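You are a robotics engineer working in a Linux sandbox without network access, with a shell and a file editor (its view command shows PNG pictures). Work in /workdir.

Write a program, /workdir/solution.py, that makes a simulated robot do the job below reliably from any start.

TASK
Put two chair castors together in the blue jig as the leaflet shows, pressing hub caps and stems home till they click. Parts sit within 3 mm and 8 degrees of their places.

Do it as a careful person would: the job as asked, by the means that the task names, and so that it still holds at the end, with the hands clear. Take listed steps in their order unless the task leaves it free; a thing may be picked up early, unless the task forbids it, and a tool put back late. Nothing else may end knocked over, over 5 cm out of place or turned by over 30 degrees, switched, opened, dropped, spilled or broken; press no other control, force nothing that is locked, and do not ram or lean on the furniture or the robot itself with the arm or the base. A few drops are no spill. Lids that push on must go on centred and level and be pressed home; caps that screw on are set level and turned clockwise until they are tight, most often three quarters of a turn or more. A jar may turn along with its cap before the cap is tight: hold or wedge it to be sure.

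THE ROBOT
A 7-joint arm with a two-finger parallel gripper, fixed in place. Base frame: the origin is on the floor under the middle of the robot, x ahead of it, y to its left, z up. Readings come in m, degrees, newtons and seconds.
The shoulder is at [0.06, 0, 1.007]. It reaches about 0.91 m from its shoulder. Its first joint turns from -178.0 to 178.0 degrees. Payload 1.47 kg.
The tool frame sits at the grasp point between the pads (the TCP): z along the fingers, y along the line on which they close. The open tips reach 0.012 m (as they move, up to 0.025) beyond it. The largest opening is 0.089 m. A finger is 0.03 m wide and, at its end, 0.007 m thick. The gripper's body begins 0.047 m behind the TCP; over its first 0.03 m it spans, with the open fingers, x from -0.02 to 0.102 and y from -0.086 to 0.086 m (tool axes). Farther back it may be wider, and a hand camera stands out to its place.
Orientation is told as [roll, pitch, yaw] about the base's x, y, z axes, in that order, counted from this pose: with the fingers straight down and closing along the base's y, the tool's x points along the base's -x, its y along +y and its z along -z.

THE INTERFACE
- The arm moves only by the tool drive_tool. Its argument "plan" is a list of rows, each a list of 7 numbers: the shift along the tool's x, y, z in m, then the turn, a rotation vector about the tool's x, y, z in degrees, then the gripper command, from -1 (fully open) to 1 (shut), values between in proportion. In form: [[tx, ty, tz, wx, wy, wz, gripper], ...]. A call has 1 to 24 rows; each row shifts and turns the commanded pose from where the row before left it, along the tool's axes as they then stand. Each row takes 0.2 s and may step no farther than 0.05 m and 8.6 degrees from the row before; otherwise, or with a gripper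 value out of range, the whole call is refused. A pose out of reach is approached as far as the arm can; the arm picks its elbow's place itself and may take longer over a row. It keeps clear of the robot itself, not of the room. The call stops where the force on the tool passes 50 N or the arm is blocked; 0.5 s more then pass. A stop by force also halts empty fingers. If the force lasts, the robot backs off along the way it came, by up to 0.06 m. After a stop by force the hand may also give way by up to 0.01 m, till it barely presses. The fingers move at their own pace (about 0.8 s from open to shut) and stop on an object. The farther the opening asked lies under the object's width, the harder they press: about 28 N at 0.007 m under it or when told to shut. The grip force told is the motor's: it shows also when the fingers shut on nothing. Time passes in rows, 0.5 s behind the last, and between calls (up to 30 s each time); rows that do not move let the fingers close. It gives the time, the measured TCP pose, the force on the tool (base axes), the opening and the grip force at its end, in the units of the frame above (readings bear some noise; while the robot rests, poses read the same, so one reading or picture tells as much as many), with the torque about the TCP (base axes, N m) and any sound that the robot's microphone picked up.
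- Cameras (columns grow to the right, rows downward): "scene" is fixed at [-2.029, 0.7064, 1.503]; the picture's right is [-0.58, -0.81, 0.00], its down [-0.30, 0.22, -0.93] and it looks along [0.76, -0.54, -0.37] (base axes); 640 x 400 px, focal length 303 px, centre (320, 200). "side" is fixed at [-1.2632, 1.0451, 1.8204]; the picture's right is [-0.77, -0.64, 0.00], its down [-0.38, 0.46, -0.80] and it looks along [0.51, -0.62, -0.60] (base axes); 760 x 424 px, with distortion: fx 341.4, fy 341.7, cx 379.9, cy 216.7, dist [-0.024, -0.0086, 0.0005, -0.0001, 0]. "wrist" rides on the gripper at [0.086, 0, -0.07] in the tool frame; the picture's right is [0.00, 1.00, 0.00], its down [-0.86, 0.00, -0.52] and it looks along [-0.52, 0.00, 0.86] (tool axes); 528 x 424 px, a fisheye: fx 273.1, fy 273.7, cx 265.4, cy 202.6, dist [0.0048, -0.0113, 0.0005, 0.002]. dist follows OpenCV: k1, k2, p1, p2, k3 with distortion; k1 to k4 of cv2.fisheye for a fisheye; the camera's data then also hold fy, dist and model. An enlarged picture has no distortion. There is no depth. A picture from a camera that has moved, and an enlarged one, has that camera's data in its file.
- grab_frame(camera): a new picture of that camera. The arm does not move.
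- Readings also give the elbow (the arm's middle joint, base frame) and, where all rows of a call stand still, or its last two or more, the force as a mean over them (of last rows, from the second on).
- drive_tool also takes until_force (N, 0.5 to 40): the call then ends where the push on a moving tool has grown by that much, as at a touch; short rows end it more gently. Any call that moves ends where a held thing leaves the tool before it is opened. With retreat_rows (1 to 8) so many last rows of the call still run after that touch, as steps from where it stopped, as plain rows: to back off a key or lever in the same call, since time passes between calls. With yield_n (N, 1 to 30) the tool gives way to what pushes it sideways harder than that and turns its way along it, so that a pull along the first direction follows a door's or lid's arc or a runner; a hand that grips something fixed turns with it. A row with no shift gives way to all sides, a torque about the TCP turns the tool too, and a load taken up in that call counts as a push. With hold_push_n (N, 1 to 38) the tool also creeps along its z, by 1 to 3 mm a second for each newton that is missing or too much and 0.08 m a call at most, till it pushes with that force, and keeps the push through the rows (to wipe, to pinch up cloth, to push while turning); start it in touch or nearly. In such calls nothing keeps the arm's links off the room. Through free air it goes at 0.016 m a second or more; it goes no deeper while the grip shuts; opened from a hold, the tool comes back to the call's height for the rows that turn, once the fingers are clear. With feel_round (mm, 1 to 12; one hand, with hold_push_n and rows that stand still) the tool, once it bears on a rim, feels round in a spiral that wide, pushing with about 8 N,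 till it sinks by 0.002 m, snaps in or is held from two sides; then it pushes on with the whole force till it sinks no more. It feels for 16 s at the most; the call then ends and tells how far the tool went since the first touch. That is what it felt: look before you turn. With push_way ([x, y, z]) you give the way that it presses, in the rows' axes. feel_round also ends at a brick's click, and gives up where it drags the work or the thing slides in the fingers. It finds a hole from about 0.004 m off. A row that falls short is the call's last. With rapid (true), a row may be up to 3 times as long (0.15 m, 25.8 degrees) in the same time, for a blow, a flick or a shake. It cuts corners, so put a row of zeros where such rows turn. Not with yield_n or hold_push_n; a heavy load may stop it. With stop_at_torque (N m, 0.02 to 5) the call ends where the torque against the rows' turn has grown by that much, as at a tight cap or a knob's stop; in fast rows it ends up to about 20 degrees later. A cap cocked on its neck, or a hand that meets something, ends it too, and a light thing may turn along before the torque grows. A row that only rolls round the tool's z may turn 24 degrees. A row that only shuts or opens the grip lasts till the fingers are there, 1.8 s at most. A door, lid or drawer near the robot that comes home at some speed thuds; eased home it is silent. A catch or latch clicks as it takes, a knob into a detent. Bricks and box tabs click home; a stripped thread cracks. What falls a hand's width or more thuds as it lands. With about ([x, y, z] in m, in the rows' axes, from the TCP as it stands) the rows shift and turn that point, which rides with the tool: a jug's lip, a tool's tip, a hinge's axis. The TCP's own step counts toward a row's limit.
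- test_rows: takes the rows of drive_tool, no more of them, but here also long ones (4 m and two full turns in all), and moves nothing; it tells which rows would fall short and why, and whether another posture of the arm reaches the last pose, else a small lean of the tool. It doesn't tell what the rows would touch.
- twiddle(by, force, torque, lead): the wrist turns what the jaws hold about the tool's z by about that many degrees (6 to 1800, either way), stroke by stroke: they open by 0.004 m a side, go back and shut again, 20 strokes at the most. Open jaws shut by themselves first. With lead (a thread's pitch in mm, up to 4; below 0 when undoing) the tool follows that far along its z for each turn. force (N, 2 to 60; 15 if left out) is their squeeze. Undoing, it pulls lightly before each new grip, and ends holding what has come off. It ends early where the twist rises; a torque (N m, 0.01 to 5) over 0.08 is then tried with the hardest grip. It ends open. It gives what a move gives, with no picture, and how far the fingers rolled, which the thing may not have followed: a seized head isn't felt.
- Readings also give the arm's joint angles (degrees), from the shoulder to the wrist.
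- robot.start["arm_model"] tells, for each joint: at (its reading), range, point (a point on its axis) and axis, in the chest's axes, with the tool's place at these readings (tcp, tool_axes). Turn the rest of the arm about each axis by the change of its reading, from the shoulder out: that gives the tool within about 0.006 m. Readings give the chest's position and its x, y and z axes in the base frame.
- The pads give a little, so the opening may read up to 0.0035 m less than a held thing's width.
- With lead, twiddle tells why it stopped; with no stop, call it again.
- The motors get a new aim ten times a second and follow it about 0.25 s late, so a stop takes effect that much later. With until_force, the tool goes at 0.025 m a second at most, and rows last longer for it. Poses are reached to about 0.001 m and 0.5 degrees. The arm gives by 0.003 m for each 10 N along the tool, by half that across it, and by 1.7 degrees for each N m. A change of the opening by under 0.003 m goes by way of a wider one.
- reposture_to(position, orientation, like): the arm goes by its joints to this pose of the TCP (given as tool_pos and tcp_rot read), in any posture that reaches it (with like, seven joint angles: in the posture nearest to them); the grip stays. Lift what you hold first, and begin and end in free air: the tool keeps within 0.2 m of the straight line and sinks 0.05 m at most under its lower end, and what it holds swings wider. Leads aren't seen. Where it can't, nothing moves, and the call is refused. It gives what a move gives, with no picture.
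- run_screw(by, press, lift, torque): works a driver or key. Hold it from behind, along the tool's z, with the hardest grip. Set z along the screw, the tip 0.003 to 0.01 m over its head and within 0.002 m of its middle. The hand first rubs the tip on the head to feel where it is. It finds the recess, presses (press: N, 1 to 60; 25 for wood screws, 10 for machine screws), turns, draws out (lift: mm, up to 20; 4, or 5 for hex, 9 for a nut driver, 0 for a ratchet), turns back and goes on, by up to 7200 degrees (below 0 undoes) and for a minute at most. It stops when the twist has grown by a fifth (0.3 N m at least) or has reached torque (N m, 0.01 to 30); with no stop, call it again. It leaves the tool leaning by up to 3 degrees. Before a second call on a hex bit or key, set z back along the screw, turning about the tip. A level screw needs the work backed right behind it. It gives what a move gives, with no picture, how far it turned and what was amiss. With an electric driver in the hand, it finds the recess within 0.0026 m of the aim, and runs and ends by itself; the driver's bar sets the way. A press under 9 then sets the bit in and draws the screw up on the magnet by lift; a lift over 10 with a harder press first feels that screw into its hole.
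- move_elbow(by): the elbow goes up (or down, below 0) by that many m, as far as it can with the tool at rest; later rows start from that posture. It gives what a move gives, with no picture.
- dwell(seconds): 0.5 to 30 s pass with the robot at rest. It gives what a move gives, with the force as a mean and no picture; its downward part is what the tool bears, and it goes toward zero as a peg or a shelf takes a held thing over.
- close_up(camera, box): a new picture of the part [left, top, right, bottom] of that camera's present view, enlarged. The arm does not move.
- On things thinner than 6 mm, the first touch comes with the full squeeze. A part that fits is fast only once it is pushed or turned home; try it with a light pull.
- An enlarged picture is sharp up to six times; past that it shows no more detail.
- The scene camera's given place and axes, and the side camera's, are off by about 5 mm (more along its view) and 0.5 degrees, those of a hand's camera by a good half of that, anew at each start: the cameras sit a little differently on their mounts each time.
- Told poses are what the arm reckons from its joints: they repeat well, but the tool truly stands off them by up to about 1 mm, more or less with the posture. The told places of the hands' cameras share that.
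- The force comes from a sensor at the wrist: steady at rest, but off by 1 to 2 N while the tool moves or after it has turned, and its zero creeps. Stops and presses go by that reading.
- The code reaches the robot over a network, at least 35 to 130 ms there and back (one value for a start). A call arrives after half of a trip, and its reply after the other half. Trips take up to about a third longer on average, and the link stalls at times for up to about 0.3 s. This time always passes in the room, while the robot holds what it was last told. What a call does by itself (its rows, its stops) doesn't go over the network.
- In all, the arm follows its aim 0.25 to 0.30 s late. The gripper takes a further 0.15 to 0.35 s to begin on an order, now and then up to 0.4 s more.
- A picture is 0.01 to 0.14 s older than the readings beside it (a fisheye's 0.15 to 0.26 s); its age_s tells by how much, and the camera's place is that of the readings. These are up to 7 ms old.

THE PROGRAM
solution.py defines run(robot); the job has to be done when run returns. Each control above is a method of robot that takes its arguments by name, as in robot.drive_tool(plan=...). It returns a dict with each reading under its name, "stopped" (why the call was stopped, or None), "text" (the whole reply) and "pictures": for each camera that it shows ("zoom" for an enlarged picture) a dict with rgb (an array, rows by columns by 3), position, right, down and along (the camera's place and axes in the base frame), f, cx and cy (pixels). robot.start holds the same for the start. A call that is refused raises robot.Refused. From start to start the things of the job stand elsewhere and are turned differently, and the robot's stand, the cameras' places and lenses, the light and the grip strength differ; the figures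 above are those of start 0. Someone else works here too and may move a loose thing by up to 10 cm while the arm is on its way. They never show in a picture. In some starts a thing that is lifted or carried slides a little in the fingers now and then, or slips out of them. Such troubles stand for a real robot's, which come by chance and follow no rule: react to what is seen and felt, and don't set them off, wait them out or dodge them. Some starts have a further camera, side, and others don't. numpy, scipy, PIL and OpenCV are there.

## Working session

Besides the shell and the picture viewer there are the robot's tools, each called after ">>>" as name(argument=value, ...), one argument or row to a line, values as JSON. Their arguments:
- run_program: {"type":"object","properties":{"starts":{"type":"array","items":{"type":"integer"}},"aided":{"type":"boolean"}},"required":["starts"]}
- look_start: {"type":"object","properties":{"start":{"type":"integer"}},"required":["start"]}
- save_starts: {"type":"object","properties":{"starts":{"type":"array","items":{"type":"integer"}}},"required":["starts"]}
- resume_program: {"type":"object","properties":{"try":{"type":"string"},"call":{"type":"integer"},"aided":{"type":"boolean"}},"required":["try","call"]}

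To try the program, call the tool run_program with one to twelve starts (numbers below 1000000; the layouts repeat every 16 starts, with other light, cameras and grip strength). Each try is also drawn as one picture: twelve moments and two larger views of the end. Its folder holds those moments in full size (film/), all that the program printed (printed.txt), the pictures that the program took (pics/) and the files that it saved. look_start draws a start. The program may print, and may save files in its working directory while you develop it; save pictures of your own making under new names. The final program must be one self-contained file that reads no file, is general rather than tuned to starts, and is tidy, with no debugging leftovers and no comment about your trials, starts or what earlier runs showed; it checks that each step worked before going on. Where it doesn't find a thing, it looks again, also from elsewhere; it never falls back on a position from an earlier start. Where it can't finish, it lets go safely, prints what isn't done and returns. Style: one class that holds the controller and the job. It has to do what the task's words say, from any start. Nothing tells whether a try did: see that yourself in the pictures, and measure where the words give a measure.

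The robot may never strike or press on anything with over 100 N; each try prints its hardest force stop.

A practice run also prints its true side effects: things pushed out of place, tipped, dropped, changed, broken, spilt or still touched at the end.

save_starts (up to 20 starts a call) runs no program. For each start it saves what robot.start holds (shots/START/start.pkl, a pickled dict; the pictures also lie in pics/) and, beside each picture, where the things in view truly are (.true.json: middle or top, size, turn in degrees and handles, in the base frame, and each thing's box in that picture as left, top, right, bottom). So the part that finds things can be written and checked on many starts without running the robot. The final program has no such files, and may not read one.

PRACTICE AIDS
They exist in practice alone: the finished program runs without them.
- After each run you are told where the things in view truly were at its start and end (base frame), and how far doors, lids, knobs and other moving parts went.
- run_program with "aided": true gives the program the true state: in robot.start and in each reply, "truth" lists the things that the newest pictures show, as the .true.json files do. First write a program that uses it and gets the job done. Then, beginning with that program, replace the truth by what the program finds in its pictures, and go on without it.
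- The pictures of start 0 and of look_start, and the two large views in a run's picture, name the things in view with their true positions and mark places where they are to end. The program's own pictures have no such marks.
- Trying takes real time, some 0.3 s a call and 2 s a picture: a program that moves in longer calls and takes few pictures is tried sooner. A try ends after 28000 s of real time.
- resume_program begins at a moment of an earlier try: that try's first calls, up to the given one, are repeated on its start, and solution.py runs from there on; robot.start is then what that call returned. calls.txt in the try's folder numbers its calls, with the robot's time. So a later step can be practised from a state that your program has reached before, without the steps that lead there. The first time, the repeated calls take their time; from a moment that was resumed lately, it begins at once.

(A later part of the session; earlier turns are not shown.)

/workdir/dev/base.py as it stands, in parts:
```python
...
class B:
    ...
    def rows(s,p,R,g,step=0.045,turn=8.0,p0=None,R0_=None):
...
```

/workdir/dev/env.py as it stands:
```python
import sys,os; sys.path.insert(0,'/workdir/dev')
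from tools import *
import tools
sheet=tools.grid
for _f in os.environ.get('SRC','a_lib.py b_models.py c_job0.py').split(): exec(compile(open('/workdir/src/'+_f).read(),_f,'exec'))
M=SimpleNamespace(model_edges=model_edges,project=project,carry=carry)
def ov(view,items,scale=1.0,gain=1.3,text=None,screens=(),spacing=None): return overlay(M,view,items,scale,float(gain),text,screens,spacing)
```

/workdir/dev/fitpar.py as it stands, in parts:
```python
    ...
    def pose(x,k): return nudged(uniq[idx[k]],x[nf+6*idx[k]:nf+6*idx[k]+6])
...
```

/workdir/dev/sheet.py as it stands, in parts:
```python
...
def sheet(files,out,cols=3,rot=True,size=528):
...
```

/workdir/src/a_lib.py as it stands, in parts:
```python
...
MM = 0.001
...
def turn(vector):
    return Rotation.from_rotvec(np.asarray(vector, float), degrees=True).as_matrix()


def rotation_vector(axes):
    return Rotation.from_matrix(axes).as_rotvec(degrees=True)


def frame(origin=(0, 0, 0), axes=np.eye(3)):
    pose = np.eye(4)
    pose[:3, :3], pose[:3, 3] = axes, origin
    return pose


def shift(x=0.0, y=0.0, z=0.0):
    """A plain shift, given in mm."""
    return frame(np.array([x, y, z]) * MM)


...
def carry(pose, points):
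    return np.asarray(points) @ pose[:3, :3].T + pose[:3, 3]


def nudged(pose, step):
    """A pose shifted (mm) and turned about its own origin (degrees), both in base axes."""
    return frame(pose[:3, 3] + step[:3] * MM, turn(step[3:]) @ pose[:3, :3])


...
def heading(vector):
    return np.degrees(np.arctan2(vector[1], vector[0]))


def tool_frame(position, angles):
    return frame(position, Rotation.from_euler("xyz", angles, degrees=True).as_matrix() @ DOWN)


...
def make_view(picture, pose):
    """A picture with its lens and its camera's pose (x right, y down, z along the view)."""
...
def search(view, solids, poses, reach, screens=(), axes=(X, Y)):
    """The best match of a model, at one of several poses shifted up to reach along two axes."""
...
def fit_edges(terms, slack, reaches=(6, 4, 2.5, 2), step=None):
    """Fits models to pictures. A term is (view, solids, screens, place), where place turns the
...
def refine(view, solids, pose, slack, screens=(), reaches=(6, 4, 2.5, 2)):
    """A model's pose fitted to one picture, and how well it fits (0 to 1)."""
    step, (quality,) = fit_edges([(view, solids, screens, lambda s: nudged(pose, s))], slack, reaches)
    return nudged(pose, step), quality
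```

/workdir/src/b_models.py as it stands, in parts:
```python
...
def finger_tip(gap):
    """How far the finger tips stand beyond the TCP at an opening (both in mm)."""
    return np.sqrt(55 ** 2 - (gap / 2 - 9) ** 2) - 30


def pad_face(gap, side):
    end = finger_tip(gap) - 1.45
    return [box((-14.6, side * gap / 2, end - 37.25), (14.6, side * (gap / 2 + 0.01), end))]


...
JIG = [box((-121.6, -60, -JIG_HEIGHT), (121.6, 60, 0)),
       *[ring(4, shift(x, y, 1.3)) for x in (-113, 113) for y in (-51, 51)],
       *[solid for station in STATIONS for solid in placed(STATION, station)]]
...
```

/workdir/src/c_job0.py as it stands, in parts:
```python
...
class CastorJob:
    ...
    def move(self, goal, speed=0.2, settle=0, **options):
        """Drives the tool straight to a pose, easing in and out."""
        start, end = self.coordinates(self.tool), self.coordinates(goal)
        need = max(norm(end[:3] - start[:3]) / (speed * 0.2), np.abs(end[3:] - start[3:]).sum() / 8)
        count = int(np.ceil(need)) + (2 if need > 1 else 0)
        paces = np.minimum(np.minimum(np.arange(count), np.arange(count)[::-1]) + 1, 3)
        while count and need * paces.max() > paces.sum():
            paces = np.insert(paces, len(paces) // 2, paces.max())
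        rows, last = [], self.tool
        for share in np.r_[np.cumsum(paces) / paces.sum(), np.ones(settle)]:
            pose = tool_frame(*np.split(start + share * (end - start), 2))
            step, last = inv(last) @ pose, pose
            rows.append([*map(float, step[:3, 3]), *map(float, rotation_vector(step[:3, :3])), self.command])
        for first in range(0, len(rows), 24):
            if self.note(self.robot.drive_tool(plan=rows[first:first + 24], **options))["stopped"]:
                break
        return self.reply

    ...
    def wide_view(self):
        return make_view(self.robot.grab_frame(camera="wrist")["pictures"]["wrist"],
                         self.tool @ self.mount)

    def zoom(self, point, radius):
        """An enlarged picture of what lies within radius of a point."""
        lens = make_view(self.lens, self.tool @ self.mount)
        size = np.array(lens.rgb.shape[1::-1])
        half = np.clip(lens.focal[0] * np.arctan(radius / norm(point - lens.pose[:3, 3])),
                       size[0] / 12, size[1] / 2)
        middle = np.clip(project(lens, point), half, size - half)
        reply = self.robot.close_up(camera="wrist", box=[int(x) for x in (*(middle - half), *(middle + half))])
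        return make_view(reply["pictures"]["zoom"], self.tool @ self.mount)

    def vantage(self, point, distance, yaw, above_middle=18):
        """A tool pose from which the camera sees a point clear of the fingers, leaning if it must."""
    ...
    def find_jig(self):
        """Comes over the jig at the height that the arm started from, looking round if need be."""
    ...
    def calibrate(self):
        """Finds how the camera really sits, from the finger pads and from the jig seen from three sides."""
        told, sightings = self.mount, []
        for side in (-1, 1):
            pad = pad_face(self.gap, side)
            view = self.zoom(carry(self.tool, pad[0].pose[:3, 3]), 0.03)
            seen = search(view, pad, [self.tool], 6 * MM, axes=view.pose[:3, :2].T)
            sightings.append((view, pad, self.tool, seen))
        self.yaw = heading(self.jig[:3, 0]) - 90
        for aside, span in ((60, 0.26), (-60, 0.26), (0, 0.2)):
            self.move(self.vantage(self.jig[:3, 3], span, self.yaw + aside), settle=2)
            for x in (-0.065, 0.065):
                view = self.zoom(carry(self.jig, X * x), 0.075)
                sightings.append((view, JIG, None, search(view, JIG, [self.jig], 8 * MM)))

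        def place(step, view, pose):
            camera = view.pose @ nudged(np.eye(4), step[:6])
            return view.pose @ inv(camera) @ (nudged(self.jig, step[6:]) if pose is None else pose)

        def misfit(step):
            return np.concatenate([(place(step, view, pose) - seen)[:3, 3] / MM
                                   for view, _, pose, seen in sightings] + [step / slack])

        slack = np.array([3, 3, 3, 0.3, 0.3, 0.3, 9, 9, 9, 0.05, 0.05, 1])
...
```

View /tmp/a.png

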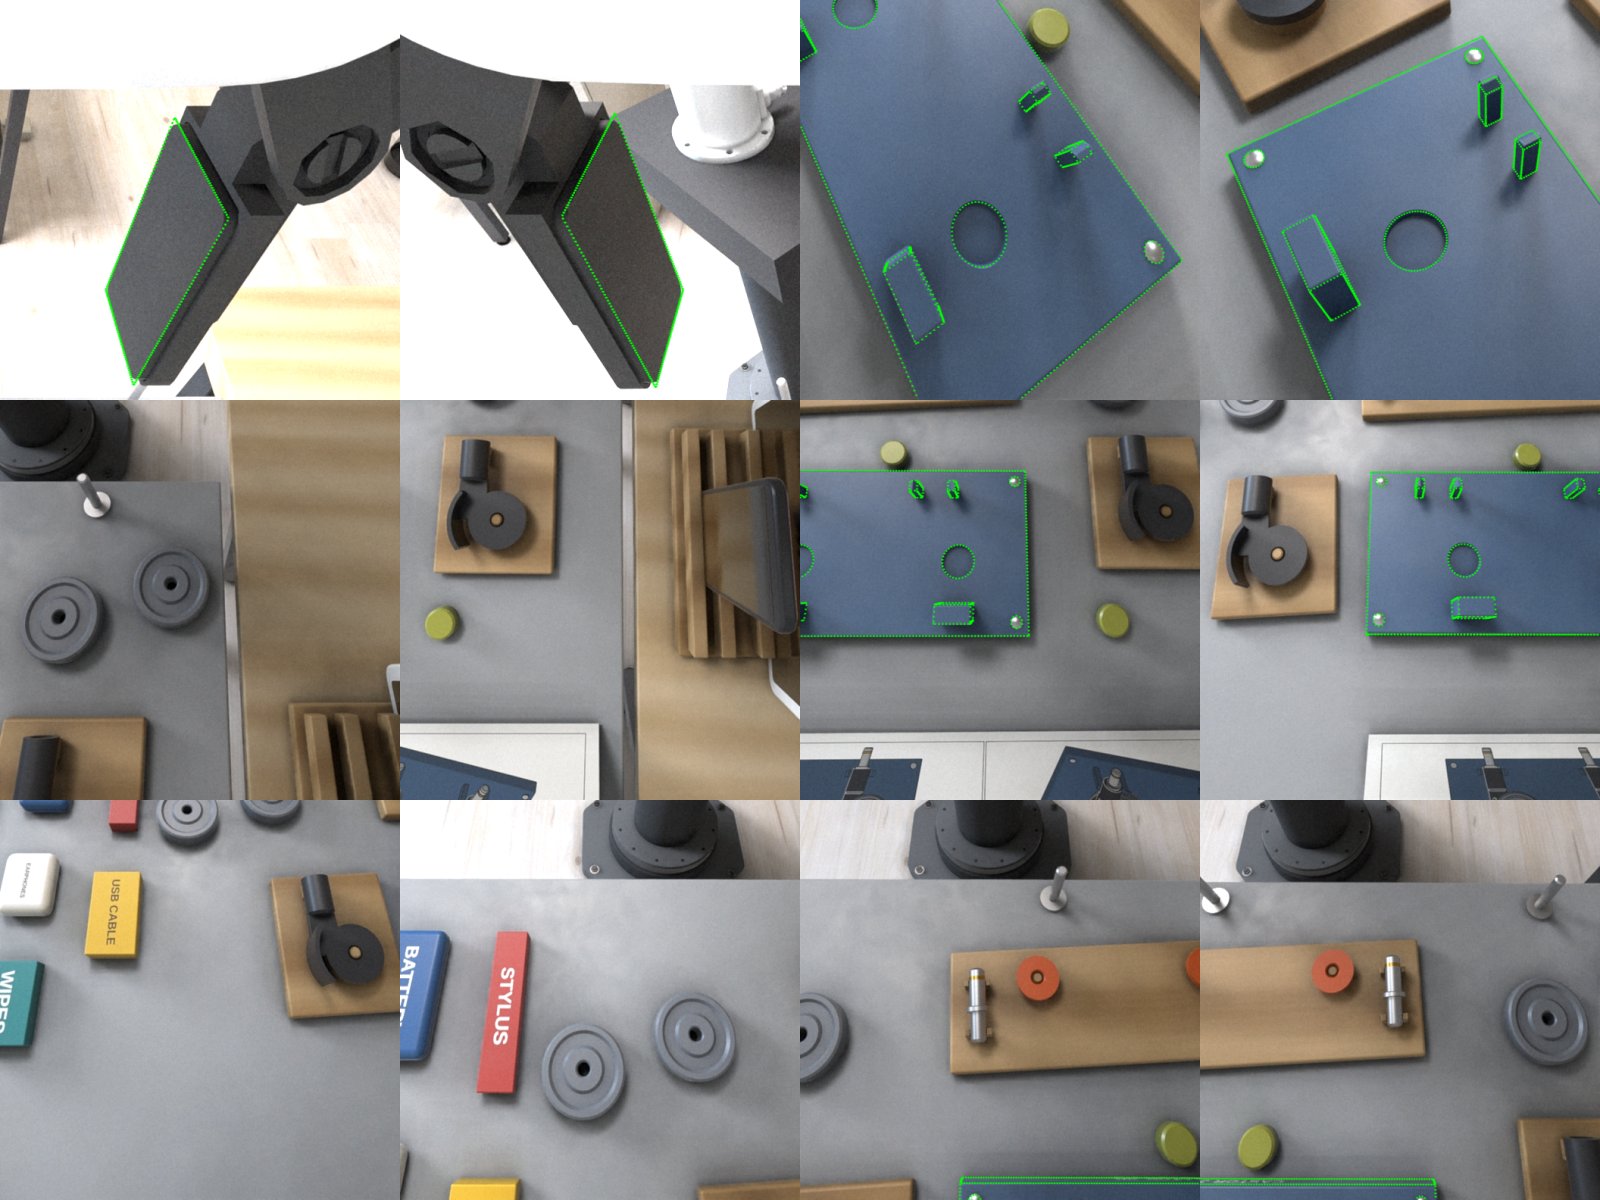

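```bash
cd /workdir/src; python - <<'E'
s=open('c_job0.py').read()
a=s.index('        rows, last = [], self.tool'); b=s.index('        for first in range(0, len(rows), 24)')
s=s[:a]+'''        rows, last = [], self.tool
        for share in np.cumsum(paces) / paces.sum():
            step = inv(last) @ tool_frame(*np.split(start + share * (end - start), 2))
            way, swing = np.round(step[:3, 3], 3), np.round(rotation_vector(step[:3, :3]) * 2) / 2
            rows.append([*map(float, way), *map(float, swing), self.command])
            last = last @ frame(way, turn(swing))
        rows += [[0.0] * 6 + [self.command]] * settle
'''+s[b:]
a=s.index('        told, sightings = self.mount, []'); b=s.index('        def place(step, view, pose)')
s=s[:a]+'''        told, sightings = self.mount, []
        self.yaw = heading(self.jig[:3, 0]) - 90
        for along, aside, span in ((-0.12, -45, 0.25), (0.12, 45, 0.25), (0, 0, 0.19)):
            self.move(self.vantage(carry(self.jig, X * along), span, self.yaw + aside), settle=2)
            for x in (-0.065, 0.065):
                view = self.zoom(carry(self.jig, X * x), 0.075)
                sightings.append((view, JIG, None, search(view, JIG, [self.jig], 8 * MM)))
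        for side in (-1, 1):
            pad = pad_face(self.gap, side)
            view = self.zoom(carry(self.tool, pad[0].pose[:3, 3]), 0.03)
            seen = search(view, pad, [self.tool], 6 * MM, axes=view.pose[:3, :2].T)
            sightings.append((view, pad, self.tool, seen))

'''+s[b:]
s=s.replace('''        return make_view(reply["pictures"]["zoom"], self.tool @ self.mount)''','''        view = make_view(reply["pictures"]["zoom"], self.tool @ self.mount)
        view.told = {k: v for k, v in reply["pictures"]["zoom"].items() if k != "rgb"}; view.tool = self.tool
        return view''')
open('c_job0.py','w').write(s)
E
cat > x_gather.py <<'E'

import pickle
np.set_printoptions(precision=2,suppress=True,linewidth=200)
def run(robot):
    j=CastorJob(robot)
    j.find_jig(); j0=j.jig; m0=j.mount
    j.calibrate()
    U=np.array([1,-1,0])/2**.5; V=np.array([1,1,0])/2**.5
    j.command=1.0
    g=tool_frame(carry(j.jig,[0,-0.02,0.032]),[0,0,j.yaw]); j.move(shift(z=50)@g); j.move(g)
    e=(inv(g)@j.tool)[:3,3]*1000
    j.move(shift(z=-14)@g,speed=0.01,until_force=5); touch=j.tool[2,3]-finger_tip(0)*MM
    print('jig',np.array([j.jig[:3,3]@U,j.jig[:3,3]@V,j.jig[2,3],touch])*1000,round(heading(j.jig[:3,0]),2),e)
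    j.move(shift(z=150)@g); j.command=-1.0
    tiles=[]
    for x,y in ((-0.3,-0.17),(-0.3,0.01),(-0.1,0.01),(0.1,0.01),(0.3,0.01),(0.3,-0.17),(0.1,-0.17),(-0.1,-0.17)):
        P=carry(j.jig,[x,y,-0.016])
        g=j.vantage(P,0.34,j.yaw)
        j.move(g,settle=2)
        v=j.zoom(P,0.14); tiles.append((P,v,j.wide_view()))
    for s in j.debug[2]: s[0].maps={}
    pickle.dump(dict(tiles=tiles,jig=j.jig,mount=j.mount,m0=m0,j0=j0,sight=j.debug[2],touch=touch),open('log.pkl','wb'))
E
cat a_lib.py b_models.py c_job0.py x_gather.py > ../solution.py
```

```text
(no output)
```

>>> run_program(
  starts=[0,1,2,19,4,5,6,7],
)

```text
start 0: the program ran to its end; ended at 46 s after 43 calls; force stops 0; side effects: none; picture: runs/010_start0/film.png
truly, at the start (base frame, m): castor axle middle [0.088, 0.564, 0.759], turned -103.0 degrees; grey castor wheel middle [0.159, 0.616, 0.739], turned -40.0 degrees; grey castor wheel middle [0.089, 0.655, 0.739], turned 135.0 degrees; castor body middle [0.222, 0.703, 0.757], turned -45.0 degrees; brake disc middle [0.245, 0.488, 0.752], turned -42.0 degrees; castor axle middle [0.276, 0.37, 0.759], turned -28.0 degrees; grey castor wheel middle [0.478, 0.316, 0.739], turned 136.0 degrees; grey castor wheel middle [0.546, 0.277, 0.739], turned 48.0 degrees; castor body middle [0.539, 0.435, 0.757], turned -42.0 degrees; brake disc middle [0.337, 0.405, 0.752], turned -42.0 degrees; hub cap middle [0.314, 0.744, 0.736], turned -144.0 degrees; castor stem middle [0.224, 0.529, 0.758], turned -42.0 degrees; hub cap middle [0.346, 0.532, 0.736], turned 38.0 degrees; castor stem middle [0.38, 0.388, 0.758], turned -42.0 degrees; castor parts board middle [0.302, 0.458, 0.743], turned -42.0 degrees
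truly, at the end (base frame, m): castor axle middle [0.088, 0.564, 0.759], turned -103.0 degrees; grey castor wheel middle [0.159, 0.616, 0.739], turned -40.0 degrees; grey castor wheel middle [0.089, 0.655, 0.739], turned 135.0 degrees; castor body middle [0.222, 0.703, 0.757], turned -45.0 degrees; brake disc middle [0.245, 0.488, 0.752], turned -42.0 degrees; castor axle middle [0.276, 0.37, 0.759], turned -28.0 degrees; grey castor wheel middle [0.478, 0.316, 0.739], turned 136.0 degrees; grey castor wheel middle [0.546, 0.277, 0.739], turned 48.0 degrees; castor body middle [0.539, 0.435, 0.757], turned -42.0 degrees; brake disc middle [0.337, 0.405, 0.752], turned -42.0 degrees; hub cap middle [0.314, 0.744, 0.736], turned -144.0 degrees; castor stem middle [0.224, 0.529, 0.758], turned -42.0 degrees; hub cap middle [0.346, 0.532, 0.736], turned 38.0 degrees; castor stem middle [0.38, 0.388, 0.758], turned -42.0 degrees; castor parts board middle [0.302, 0.458, 0.743], turned -42.0 degrees; body rest middle [0.225, 0.707, 0.745], turned -45.0 degrees
[ 0.49  4.18  1.94 -0.12 -0.3   0.27 -4.47 -3.59 -0.52 -0.01 -0.01 -0.37] [0.74 0.78 0.69 0.79 0.66 0.79 0.89 0.78]
jig [-120.    697.67  744.97  745.84] -44.97 [-0.34  0.56  0.38]

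start 1: the program ran to its end; ended at 46 s after 43 calls; force stops 0; side effects: none; picture: runs/010_start1/film.png
truly, at the start (base frame, m): castor axle middle [0.264, 0.445, 0.759], turned 57.0 degrees; grey castor wheel middle [0.123, 0.406, 0.739], turned 16.0 degrees; grey castor wheel middle [0.175, 0.569, 0.739], turned 83.0 degrees; castor body middle [0.283, 0.653, 0.757], turned -51.0 degrees; brake disc middle [0.237, 0.353, 0.752], turned -45.0 degrees; castor axle middle [0.069, 0.447, 0.759], turned 55.0 degrees; grey castor wheel middle [0.395, 0.154, 0.739], turned -132.0 degrees; grey castor wheel middle [0.481, 0.12, 0.739], turned -94.0 degrees; castor body middle [0.539, 0.231, 0.757], turned -46.0 degrees; brake disc middle [0.325, 0.265, 0.752], turned -45.0 degrees; hub cap middle [0.424, 0.213, 0.736], turned -125.0 degrees; castor stem middle [0.218, 0.395, 0.758], turned -45.0 degrees; hub cap middle [0.317, 0.205, 0.736], turned 81.0 degrees; castor stem middle [0.366, 0.246, 0.758], turned -45.0 degrees; castor parts board middle [0.292, 0.32, 0.743], turned -45.0 degrees; body rest middle [0.543, 0.236, 0.745], turned -46.0 degrees
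truly, at the end (base frame, m): castor axle middle [0.264, 0.445, 0.759], turned 57.0 degrees; grey castor wheel middle [0.123, 0.406, 0.739], turned 16.0 degrees; grey castor wheel middle [0.175, 0.569, 0.739], turned 83.0 degrees; castor body middle [0.283, 0.653, 0.757], turned -51.0 degrees; brake disc middle [0.237, 0.353, 0.752], turned -45.0 degrees; castor axle middle [0.069, 0.447, 0.759], turned 55.0 degrees; grey castor wheel middle [0.395, 0.154, 0.739], turned -132.0 degrees; grey castor wheel middle [0.481, 0.12, 0.739], turned -94.0 degrees; castor body middle [0.539, 0.231, 0.757], turned -46.0 degrees; brake disc middle [0.325, 0.265, 0.752], turned -45.0 degrees; hub cap middle [0.424, 0.213, 0.736], turned -125.0 degrees; castor stem middle [0.218, 0.395, 0.758], turned -45.0 degrees; hub cap middle [0.317, 0.205, 0.736], turned 81.0 degrees; castor stem middle [0.366, 0.246, 0.758], turned -45.0 degrees; castor parts board middle [0.292, 0.32, 0.743], turned -45.0 degrees; phone middle [0.129, 0.697, 0.812], turned 45.0 degrees
[-0.8   2.58  0.02  0.09 -0.1  -0.   -2.81 -0.58  0.32  0.   -0.01 -0.02] [0.76 0.73 0.64 0.79 0.54 0.77 0.92 0.75]
jig [-19.39 598.13 744.92 746.24] -45.16 [0.21 0.14 0.22]

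start 2: the program ran to its end; ended at 46 s after 43 calls; force stops 0; side effects: none; picture: runs/010_start2/film.png
truly, at the start (base frame, m): castor axle middle [0.231, 0.708, 0.759], turned 75.0 degrees; grey castor wheel middle [0.06, 0.552, 0.739], turned -45.0 degrees; grey castor wheel middle [-0.02, 0.585, 0.739], turned -148.0 degrees; castor body middle [0.107, 0.656, 0.757], turned -18.0 degrees; brake disc middle [0.121, 0.453, 0.752], turned -42.0 degrees; castor axle middle [0.244, 0.467, 0.759], turned -60.0 degrees; grey castor wheel middle [0.343, 0.224, 0.739], turned 7.0 degrees; grey castor wheel middle [0.444, 0.302, 0.739], turned -120.0 degrees; castor body middle [0.464, 0.434, 0.757], turned -43.0 degrees; brake disc middle [0.214, 0.371, 0.752], turned -42.0 degrees; hub cap middle [0.365, 0.363, 0.736], turned -46.0 degrees; castor stem middle [0.1, 0.494, 0.758], turned -42.0 degrees; hub cap middle [0.315, 0.4, 0.736], turned 167.0 degrees; castor stem middle [0.256, 0.354, 0.758], turned -42.0 degrees; castor parts board middle [0.178, 0.424, 0.743], turned -42.0 degrees; body rest middle [0.468, 0.438, 0.745], turned -43.0 degrees
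truly, at the end (base frame, m): castor axle middle [0.231, 0.708, 0.759], turned 75.0 degrees; grey castor wheel middle [0.06, 0.552, 0.739], turned -45.0 degrees; grey castor wheel middle [-0.02, 0.585, 0.739], turned -148.0 degrees; castor body middle [0.107, 0.656, 0.757], turned -18.0 degrees; brake disc middle [0.121, 0.453, 0.752], turned -42.0 degrees; castor axle middle [0.244, 0.467, 0.759], turned -60.0 degrees; grey castor wheel middle [0.343, 0.224, 0.739], turned 7.0 degrees; grey castor wheel middle [0.444, 0.302, 0.739], turned -120.0 degrees; castor body middle [0.464, 0.434, 0.757], turned -43.0 degrees; brake disc middle [0.214, 0.371, 0.752], turned -42.0 degrees; hub cap middle [0.365, 0.363, 0.736], turned -46.0 degrees; castor stem middle [0.1, 0.494, 0.758], turned -42.0 degrees; hub cap middle [0.315, 0.4, 0.736], turned 167.0 degrees; castor stem middle [0.256, 0.354, 0.758], turned -42.0 degrees; castor parts board middle [0.178, 0.424, 0.743], turned -42.0 degrees; body rest middle [0.108, 0.661, 0.745], turned -18.0 degrees
[-0.68  0.42  1.95  0.08 -0.01  0.04 -1.67 -0.6  -2.61 -0.01  0.   -0.07] [0.81 0.75 0.74 0.9  0.58 0.72 0.92 0.88]
jig [-170.03  597.88  744.17  745.74] -44.95 [-0.18  0.16  1.08]

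start 19: the program ran to its end; ended at 50 s after 44 calls; force stops 0; side effects: none; picture: runs/010_start19/film.png
truly, at the start (base frame, m): castor axle middle [0.189, 0.465, 0.759], turned -16.0 degrees; grey castor wheel middle [0.127, 0.634, 0.739], turned -50.0 degrees; grey castor wheel middle [0.066, 0.682, 0.739], turned -41.0 degrees; castor body middle [0.234, 0.766, 0.757], turned -48.0 degrees; brake disc middle [0.202, 0.53, 0.752], turned -45.0 degrees; castor axle middle [0.159, 0.691, 0.759], turned 119.0 degrees; grey castor wheel middle [0.327, 0.313, 0.739], turned -88.0 degrees; grey castor wheel middle [0.465, 0.31, 0.739], turned -154.0 degrees; castor body middle [0.534, 0.432, 0.757], turned -76.0 degrees; brake disc middle [0.289, 0.442, 0.752], turned -45.0 degrees; castor stem middle [0.182, 0.571, 0.758], turned -45.0 degrees; hub cap middle [0.39, 0.471, 0.736], turned -40.0 degrees; castor stem middle [0.331, 0.423, 0.758], turned -45.0 degrees; castor parts board middle [0.257, 0.497, 0.743], turned -45.0 degrees
truly, at the end (base frame, m): castor axle middle [0.189, 0.465, 0.759], turned -16.0 degrees; grey castor wheel middle [0.127, 0.634, 0.739], turned -50.0 degrees; grey castor wheel middle [0.066, 0.682, 0.739], turned -41.0 degrees; castor body middle [0.234, 0.766, 0.757], turned -48.0 degrees; brake disc middle [0.202, 0.53, 0.752], turned -45.0 degrees; castor axle middle [0.159, 0.691, 0.759], turned 119.0 degrees; grey castor wheel middle [0.327, 0.313, 0.739], turned -88.0 degrees; grey castor wheel middle [0.465, 0.31, 0.739], turned -154.0 degrees; castor body middle [0.534, 0.432, 0.757], turned -76.0 degrees; brake disc middle [0.289, 0.442, 0.752], turned -45.0 degrees; hub cap middle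 [0.4, 0.689, 0.736], turned 88.0 degrees; castor stem middle [0.182, 0.571, 0.758], turned -45.0 degrees; hub cap middle [0.39, 0.471, 0.736], turned -40.0 degrees; castor stem middle [0.331, 0.423, 0.758], turned -45.0 degrees; castor parts board middle [0.257, 0.497, 0.743], turned -45.0 degrees; body rest middle [0.238, 0.77, 0.745], turned -48.0 degrees
[-1.23  4.3   1.76 -0.02 -0.2  -0.22 -4.92  2.32 -0.58  0.    0.01  0.04] [0.63 0.66 0.73 0.83 0.61 0.75 0.91 0.87]
jig [-169.71  697.86  744.83  746.34] -45.06 [-0.25 -0.05 -0.66]

start 4: the program ran to its end; ended at 47 s after 43 calls; force stops 0; side effects: none; picture: runs/010_start4/film.png
truly, at the start (base frame, m): castor axle middle [0.13, 0.32, 0.759], turned -118.0 degrees; grey castor wheel middle [0.095, 0.446, 0.739], turned -45.0 degrees; grey castor wheel middle [0.021, 0.507, 0.739], turned -43.0 degrees; castor body middle [0.136, 0.549, 0.757], turned -39.0 degrees; brake disc middle [0.166, 0.353, 0.752], turned -45.0 degrees; castor axle middle [0.035, 0.427, 0.759], turned 164.0 degrees; grey castor wheel middle [0.34, 0.177, 0.739], turned -48.0 degrees; grey castor wheel middle [0.397, 0.115, 0.739], turned 164.0 degrees; castor body middle [0.447, 0.241, 0.757], turned -40.0 degrees; brake disc middle [0.254, 0.265, 0.752], turned -45.0 degrees; hub cap middle [0.287, 0.359, 0.736], turned -128.0 degrees; castor stem middle [0.147, 0.395, 0.758], turned -45.0 degrees; hub cap middle [0.172, 0.467, 0.736], turned 136.0 degrees; castor stem middle [0.296, 0.246, 0.758], turned -45.0 degrees; body rest middle [0.139, 0.554, 0.745], turned -39.0 degrees; phone middle [0.059, 0.697, 0.812], turned 45.0 degrees
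truly, at the end (base frame, m): castor axle middle [0.13, 0.32, 0.759], turned -118.0 degrees; grey castor wheel middle [0.095, 0.446, 0.739], turned -45.0 degrees; grey castor wheel middle [0.021, 0.507, 0.739], turned -43.0 degrees; castor body middle [0.136, 0.549, 0.757], turned -39.0 degrees; brake disc middle [0.166, 0.353, 0.752], turned -45.0 degrees; castor axle middle [0.035, 0.427, 0.759], turned 164.0 degrees; grey castor wheel middle [0.34, 0.177, 0.739], turned -48.0 degrees; grey castor wheel middle [0.397, 0.115, 0.739], turned 164.0 degrees; castor body middle [0.447, 0.241, 0.757], turned -40.0 degrees; brake disc middle [0.254, 0.265, 0.752], turned -45.0 degrees; hub cap middle [0.287, 0.359, 0.736], turned -128.0 degrees; castor stem middle [0.147, 0.395, 0.758], turned -45.0 degrees; hub cap middle [0.172, 0.467, 0.736], turned 136.0 degrees; castor stem middle [0.296, 0.246, 0.758], turned -45.0 degrees; castor parts board middle [0.221, 0.32, 0.743], turned -45.0 degrees; body rest middle [0.139, 0.554, 0.745], turned -39.0 degrees
[ 1.72 -2.46 -0.62  0.12  0.06  0.04  3.62  0.12 -1.91 -0.01 -0.02  0.03] [0.78 0.65 0.69 0.81 0.5  0.74 0.89 0.77]
jig [-69.78 547.86 744.78 746.04] -45.0 [-0.28  0.28  0.38]

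start 5: the program ran to its end; ended at 45 s after 43 calls; force stops 0; side effects: none; picture: runs/010_start5/film.png
truly, at the start (base frame, m): castor axle middle [0.232, 0.361, 0.759], turned 16.0 degrees; grey castor wheel middle [0.094, 0.598, 0.739], turned -69.0 degrees; grey castor wheel middle [-0.037, 0.641, 0.739], turned 12.0 degrees; castor body middle [0.166, 0.72, 0.757], turned -58.0 degrees; brake disc middle [0.166, 0.494, 0.752], turned -45.0 degrees; castor axle middle [0.048, 0.669, 0.759], turned -8.0 degrees; grey castor wheel middle [0.389, 0.348, 0.739], turned -46.0 degrees; grey castor wheel middle [0.4, 0.25, 0.739], turned 150.0 degrees; castor body middle [0.512, 0.483, 0.757], turned -30.0 degrees; brake disc middle [0.254, 0.407, 0.752], turned -45.0 degrees; hub cap middle [0.32, 0.755, 0.736], turned 138.0 degrees; castor stem middle [0.147, 0.536, 0.758], turned -45.0 degrees; hub cap middle [0.525, 0.346, 0.736], turned 9.0 degrees; castor stem middle [0.296, 0.387, 0.758], turned -45.0 degrees; castor parts board middle [0.221, 0.462, 0.743], turned -45.0 degrees; stylus box middle [0.488, 0.209, 0.738], turned -45.0 degrees
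truly, at the end (base frame, m): castor axle middle [0.232, 0.361, 0.759], turned 16.0 degrees; grey castor wheel middle [0.094, 0.598, 0.739], turned -69.0 degrees; grey castor wheel middle [-0.037, 0.641, 0.739], turned 12.0 degrees; castor body middle [0.166, 0.72, 0.757], turned -58.0 degrees; brake disc middle [0.166, 0.494, 0.752], turned -45.0 degrees; castor axle middle [0.048, 0.669, 0.759], turned -8.0 degrees; grey castor wheel middle [0.389, 0.348, 0.739], turned -46.0 degrees; grey castor wheel middle [0.4, 0.25, 0.739], turned 150.0 degrees; castor body middle [0.512, 0.483, 0.757], turned -30.0 degrees; brake disc middle [0.254, 0.407, 0.752], turned -45.0 degrees; hub cap middle [0.32, 0.755, 0.736], turned 138.0 degrees; castor stem middle [0.147, 0.536, 0.758], turned -45.0 degrees; hub cap middle [0.525, 0.346, 0.736], turned 9.0 degrees; castor stem middle [0.296, 0.387, 0.758], turned -45.0 degrees; castor parts board middle [0.221, 0.462, 0.743], turned -45.0 degrees; body rest middle [0.17, 0.723, 0.745], turned -58.0 degrees
[-3.33  1.47  0.47  0.32  0.12  0.2  -1.59  1.41 -1.07  0.   -0.   -0.16] [0.83 0.81 0.74 0.89 0.69 0.66 0.91 0.89]
jig [-169.81  648.07  744.91  746.54] -45.02 [-0.65  0.04  0.31]

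start 6: the program ran to its end; ended at 47 s after 43 calls; force stops 0; side effects: none; picture: runs/010_start6/film.png
truly, at the start (base frame, m): castor axle middle [0.421, 0.417, 0.759], turned -167.0 degrees; grey castor wheel middle [0.125, 0.569, 0.739], turned -61.0 degrees; grey castor wheel middle [0.151, 0.707, 0.739], turned 141.0 degrees; castor body middle [0.284, 0.741, 0.757], turned -18.0 degrees; brake disc middle [0.237, 0.494, 0.752], turned -45.0 degrees; castor axle middle [0.231, 0.436, 0.759], turned 170.0 degrees; grey castor wheel middle [0.427, 0.336, 0.739], turned 44.0 degrees; grey castor wheel middle [0.536, 0.329, 0.739], turned -70.0 degrees; castor body middle [0.573, 0.45, 0.757], turned -58.0 degrees; brake disc middle [0.325, 0.407, 0.752], turned -45.0 degrees; hub cap middle [0.284, 0.425, 0.748], turned 64.0 degrees; castor stem middle [0.218, 0.536, 0.758], turned -45.0 degrees; hub cap middle [0.201, 0.597, 0.736], turned 101.0 degrees; castor stem middle [0.366, 0.387, 0.758], turned -45.0 degrees; castor parts board middle [0.292, 0.462, 0.743], turned -45.0 degrees; body rest middle [0.577, 0.453, 0.745], turned -58.0 degrees
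truly, at the end (base frame, m): castor axle middle [0.421, 0.417, 0.759], turned -167.0 degrees; grey castor wheel middle [0.125, 0.569, 0.739], turned -61.0 degrees; grey castor wheel middle [0.151, 0.707, 0.739], turned 141.0 degrees; castor body middle [0.284, 0.741, 0.757], turned -18.0 degrees; brake disc middle [0.237, 0.494, 0.752], turned -45.0 degrees; castor axle middle [0.231, 0.436, 0.759], turned 170.0 degrees; grey castor wheel middle [0.427, 0.336, 0.739], turned 44.0 degrees; grey castor wheel middle [0.536, 0.329, 0.739], turned -70.0 degrees; castor body middle [0.573, 0.45, 0.757], turned -58.0 degrees; brake disc middle [0.325, 0.407, 0.752], turned -45.0 degrees; hub cap middle [0.284, 0.425, 0.748], turned 64.0 degrees; castor stem middle [0.218, 0.536, 0.758], turned -45.0 degrees; hub cap middle [0.201, 0.597, 0.736], turned 101.0 degrees; castor stem middle [0.366, 0.387, 0.758], turned -45.0 degrees; castor parts board middle [0.292, 0.462, 0.743], turned -45.0 degrees; body rest middle [0.285, 0.746, 0.745], turned -18.0 degrees
[ 1.86 -2.32 -1.33 -0.16 -0.24 -0.09  0.56  0.13 -0.47 -0.   -0.01 -0.06] [0.77 0.72 0.72 0.83 0.62 0.74 0.69 0.58]
jig [-119.16  698.79  743.85  746.94] -45.0 [-1.17 -0.13  0.25]

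start 7: the program ran to its end; ended at 48 s after 44 calls; force stops 0; side effects: none; picture: runs/010_start7/film.png
truly, at the start (base frame, m): castor axle middle [0.28, 0.566, 0.759], turned -173.0 degrees; grey castor wheel middle [0.193, 0.582, 0.739], turned -65.0 degrees; grey castor wheel middle [0.085, 0.597, 0.739], turned 154.0 degrees; castor body middle [0.257, 0.667, 0.757], turned -50.0 degrees; brake disc middle [0.272, 0.459, 0.752], turned -45.0 degrees; castor axle middle [0.231, 0.431, 0.759], turned 68.0 degrees; grey castor wheel middle [0.472, 0.293, 0.739], turned 46.0 degrees; grey castor wheel middle [0.538, 0.21, 0.739], turned -86.0 degrees; castor body middle [0.639, 0.394, 0.757], turned -34.0 degrees; brake disc middle [0.36, 0.371, 0.752], turned -45.0 degrees; hub cap middle [0.34, 0.725, 0.736], turned -89.0 degrees; castor stem middle [0.253, 0.501, 0.758], turned -45.0 degrees; hub cap middle [0.405, 0.417, 0.742], turned 148.0 degrees; castor stem middle [0.402, 0.352, 0.758], turned -45.0 degrees
truly, at the end (base frame, m): castor axle middle [0.28, 0.566, 0.759], turned -173.0 degrees; grey castor wheel middle [0.193, 0.582, 0.739], turned -65.0 degrees; grey castor wheel middle [0.085, 0.597, 0.739], turned 154.0 degrees; castor body middle [0.257, 0.667, 0.757], turned -50.0 degrees; brake disc middle [0.272, 0.459, 0.752], turned -45.0 degrees; castor axle middle [0.231, 0.431, 0.759], turned 68.0 degrees; grey castor wheel middle [0.472, 0.293, 0.739], turned 46.0 degrees; grey castor wheel middle [0.538, 0.21, 0.739], turned -86.0 degrees; castor body middle [0.639, 0.394, 0.757], turned -34.0 degrees; brake disc middle [0.36, 0.371, 0.752], turned -45.0 degrees; hub cap middle [0.34, 0.725, 0.736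], turned -89.0 degrees; castor stem middle [0.253, 0.501, 0.758], turned -45.0 degrees; hub cap middle [0.405, 0.417, 0.742], turned 148.0 degrees; castor stem middle [0.402, 0.352, 0.758], turned -45.0 degrees; castor parts board middle [0.327, 0.426, 0.743], turned -45.0 degrees; body rest middle [0.261, 0.671, 0.745], turned -50.0 degrees
[ 1.61  1.5   1.02 -0.07  0.01  0.26 -1.19 -2.99 -0.84  0.01 -0.   -0.18] [0.68 0.64 0.62 0.79 0.61 0.64 0.91 0.69]
jig [-69.24 697.51 744.57 746.04] -44.98 [-0.39  0.21 -0.03]
```

```bash
cd /workdir; cat > /tmp/t.py <<'E'
exec(open('/workdir/dev/env.py').read())
def calib(d,model,usetold=False,touch=False,pr=True):
    S=d['sight']; j0=d['j0']
    def place(step, view, pose):
        camera = view.pose @ nudged(np.eye(4), step[:6])
        return view.pose @ inv(camera) @ (nudged(j0, step[6:]) if pose is None else pose)
    slack = np.array([3, 3, 3, 0.3, 0.3, 0.3, 9, 9, 9, 0.05, 0.05, 1])
    dm=inv(d['m0'])@d['mount']
    step=np.r_[dm[:3,3]/MM,rotation_vector(dm[:3,:3]),(d['jig'][:3,3]-j0[:3,3])/MM,rotation_vector(d['jig'][:3,:3]@j0[:3,:3].T)]
    terms=[(v,model if p is None else s,(),lambda st,v=v,p=p:place(st,v,p)) for v,s,p,_ in S]
    step,q=fit_edges(terms,slack,(6,4,3,2,2),step)
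    J=nudged(j0,step[6:]); return step,J,q
if __name__=='__main__':
  SCR=JIG[1:5]; POC=[s for s in JIG[5:] if s.profile is not None]; BX=[s for s in JIG[5:] if s.profile is None]
  for s in (0,1,2,19,4,5,6,7):
    d=pickle.load(open(f'runs/010_start{s}/log.pkl','rb'))
    for nm,m in (('all',JIG),('scr',SCR),('scr+poc',SCR+POC),('nobox',JIG[1:])):
        st,J,q=calib(d,m)
        print(s,'%-8s'%nm,st[:6],np.array([J[:3,3]@U,J[:3,3]@V,J[2,3]-d['touch']])*1000,'%.2f'%heading(J[:3,0]),np.array(q))
E
cp /tmp/t.py dev/caltest.py; python /tmp/t.py
```

```text
0 all      [ 0.5   4.18  1.94 -0.12 -0.3   0.27] [-120.    697.67   -0.87] -44.98 [0.75 0.77 0.68 0.79 0.66 0.79 0.9  0.79]
0 scr      [ 0.44  4.19  1.93 -0.11 -0.28  0.28] [-120.23  697.56   -0.19] -44.94 [0.75 0.43 0.27 0.89 1.   0.85 0.9  0.79]
0 scr+poc  [ 0.41  4.22  1.92 -0.09 -0.26  0.28] [-120.07  697.42   -0.11] -44.97 [0.77 0.74 0.68 0.74 0.77 0.8  0.9  0.78]
0 nobox    [ 0.47  4.18  1.94 -0.12 -0.28  0.29] [-120.    697.62    0.25] -44.99 [0.77 0.73 0.68 0.74 0.73 0.71 0.9  0.79]
1 all      [-0.81  2.58  0.02  0.09 -0.1  -0.  ] [-19.38 598.14  -1.32] -45.16 [0.76 0.72 0.64 0.79 0.54 0.76 0.92 0.76]
1 scr      [-0.9   2.45  0.09 -0.01 -0.04  0.03] [-19.45 597.97  -0.17] -45.10 [0.89 0.37 0.5  0.87 1.   0.62 0.91 0.78]
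1 scr+poc  [-0.91  2.43  0.11 -0.02 -0.04  0.02] [-19.31 597.66  -0.13] -45.16 [0.76 0.65 0.72 0.76 0.73 0.78 0.91 0.77]
1 nobox    [-1.11  2.6   0.05  0.09  0.03 -0.04] [-19.29 598.     0.25] -44.97 [0.66 0.64 0.64 0.75 0.73 0.67 0.91 0.72]
2 all      [-0.67  0.42  1.95  0.08 -0.02  0.04] [-170.03  597.89   -1.56] -44.95 [0.81 0.75 0.73 0.89 0.59 0.74 0.92 0.88]
2 scr      [-0.27  0.43  1.93  0.09 -0.18  0.14] [-170.43  597.83   -0.55] -45.05 [0.95 0.37 0.23 0.71 0.97 0.97 0.92 0.89]
2 scr+poc  [-0.32  0.32  1.98  0.02 -0.16  0.13] [-170.17  597.61   -0.29] -45.04 [0.75 0.72 0.53 0.73 0.5  0.8  0.91 0.89]
2 nobox    [-0.44  0.45  1.93  0.09 -0.13  0.06] [-170.33  598.01   -0.02] -44.99 [0.83 0.73 0.72 0.83 0.39 0.78 0.92 0.88]
19 all      [-1.16  4.32  1.75  0.   -0.23 -0.2 ] [-169.77  697.93   -1.51] -45.08 [0.62 0.64 0.73 0.83 0.61 0.75 0.91 0.87]
19 scr      [-0.98  4.27  1.73 -0.03 -0.28 -0.09] [-169.99  697.52   -1.49] -45.08 [1.   1.   0.17 0.65 0.32 0.56 0.91 0.88]
19 scr+poc  [-1.01  4.3   1.73 -0.01 -0.28 -0.11] [-170.01  697.44   -1.24] -45.07 [0.81 0.85 0.29 0.65 0.62 0.59 0.91 0.89]
19 nobox    [-1.24  4.16  1.84 -0.1  -0.21 -0.24] [-169.92  697.52   -1.42] -44.95 [0.85 0.73 0.66 0.74 0.73 0.63 0.91 0.84]
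4 all      [ 1.75 -2.45 -0.62  0.12  0.05  0.04] [-69.79 547.85  -1.28] -45.01 [0.77 0.65 0.68 0.8  0.51 0.74 0.89 0.77]
4 scr      [ 1.87 -2.52 -0.62  0.08  0.03  0.15] [-70.23 547.67  -0.25] -45.11 [0.95 0.33 0.23 0.45 0.97 0.94 0.89 0.77]
4 scr+poc  [ 1.82 -2.52 -0.61  0.08  0.05  0.13] [-69.74 547.58  -0.41] -45.06 [0.81 0.64 0.5  0.72 0.53 0.85 0.89 0.77]
4 nobox    [ 1.57 -2.36 -0.68  0.17  0.14  0.04] [-69.83 547.85   0.35] -45.02 [0.73 0.66 0.68 0.69 0.76 0.65 0.89 0.77]
5 all      [-3.31  1.44  0.47  0.31  0.11  0.2 ] [-169.84  648.01   -1.71] -45.00 [0.82 0.79 0.72 0.89 0.7  0.67 0.91 0.89]
5 scr      [-3.06  1.25  0.54  0.21  0.03  0.31] [-170.03  648.06   -0.19] -45.04 [0.95 0.2  0.43 0.95 1.   0.88 0.91 0.89]
5 scr+poc  [-3.07  1.21  0.56  0.19  0.03  0.3 ] [-169.89  647.52   -0.64] -45.03 [0.66 0.6  0.53 0.72 0.71 0.76 0.91 0.89]
5 nobox    [-3.33  1.48  0.46  0.34  0.12  0.21] [-169.93  648.08   -0.01] -44.97 [0.8  0.78 0.75 0.83 0.8  0.68 0.91 0.88]
6 all      [ 1.85 -2.31 -1.33 -0.16 -0.24 -0.09] [-119.16  698.79   -3.11] -44.99 [0.77 0.72 0.73 0.83 0.62 0.75 0.69 0.58]
6 scr      [ 1.72 -2.27 -1.33 -0.12 -0.2  -0.13] [-119.62  698.7    -1.86] -44.90 [0.39 0.37 0.5  0.89 1.   0.79 0.69 0.6 ]
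6 scr+poc  [ 1.71 -2.37 -1.29 -0.18 -0.19 -0.12] [-119.18  698.55   -1.95] -44.96 [0.73 0.71 0.73 0.76 0.57 0.68 0.68 0.6 ]
6 nobox    [ 1.84 -2.32 -1.33 -0.16 -0.22 -0.08] [-119.18  698.69   -1.72] -44.97 [0.76 0.75 0.77 0.79 0.77 0.7  0.69 0.57]
7 all      [ 1.63  1.5   1.02 -0.06  0.    0.26] [-69.24 697.52  -1.51] -44.99 [0.67 0.64 0.61 0.78 0.61 0.64 0.91 0.69]
7 scr      [ 1.74  1.54  0.99 -0.03 -0.04  0.29] [-69.49 697.64  -0.29] -45.05 [0.87 0.1  0.5  0.86 1.   0.71 0.91 0.69]
7 scr+poc  [ 1.73  1.47  1.03 -0.08 -0.04  0.28] [-69.26 697.21  -0.51] -44.99 [0.67 0.27 0.61 0.76 0.7  0.81 0.91 0.69]
7 nobox    [ 1.68  1.49  1.03 -0.07 -0.03  0.25] [-69.32 697.49  -0.23] -44.98 [0.62 0.53 0.56 0.7  0.7  0.58 0.91 0.69]
```

```bash
cd /workdir; cat > /tmp/t.py <<'E'
__name__='x'
exec(open('/workdir/dev/caltest.py').read())
ims=[]
for s in (6,19):
    d=pickle.load(open(f'runs/010_start{s}/log.pkl','rb'))
    st,J,q=calib(d,JIG[1:])
    for view,solids,pose,seen in d['sight'][-3:]:
        v=SimpleNamespace(**vars(view)); v.pose=view.pose@nudged(np.eye(4),st[:6])
        ims.append(ov(v,[(solids,J if pose is None else pose)],1,2.5 if pose is not None else 1.3,spacing=2*MM))
        if pose is None:
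            P,q=refine(v,JIG[1:],J,[5,5,5,0,0,1]); print((P[:3,3]-J[:3,3])*1000)
    for view,solids,pose,seen in d['sight'][:6]:
        v=SimpleNamespace(**vars(view)); v.pose=view.pose@nudged(np.eye(4),st[:6])
        P,q=refine(v,JIG[1:],J,[5,5,5,0,0,1]); print('  ',(P[:3,3]-J[:3,3])*1000,(view.told['position']-view.pose[:3,3])*1000)
sheet(ims,3)
E
python /tmp/t.py
```

```text
[-0.11  0.31 -0.25]
   [0.1  0.06 1.04] [ 0.39 -1.55 -0.23]
   [-0.11  0.49  1.59] [ 0.49 -1.65 -0.23]
   [-0.51 -0.22 -0.37] [ 0.25 -0.8  -0.1 ]
   [-0.08 -0.04 -0.2 ] [ 0.25 -0.8  -0.1 ]
   [-0.01 -0.15  0.17] [ 0.5  -0.83  0.1 ]
   [-0.11  0.31 -0.25] [ 0.5  -0.83  0.2 ]
[0.45 0.37 1.04]
   [ 0.04 -0.04 -0.04] [ 1.17 -1.45  0.4 ]
   [-0.16  0.07 -0.01] [ 1.27 -1.55  0.5 ]
   [-0.23 -0.25  1.02] [ 1.34 -0.1  -0.4 ]
   [0.04 0.04 0.65] [ 1.34 -0.1  -0.4 ]
   [ 0.09 -0.03  1.57] [ 1.39 -0.89 -0.2 ]
   [0.45 0.37 1.04] [ 1.49 -0.89 -0.3 ]
```

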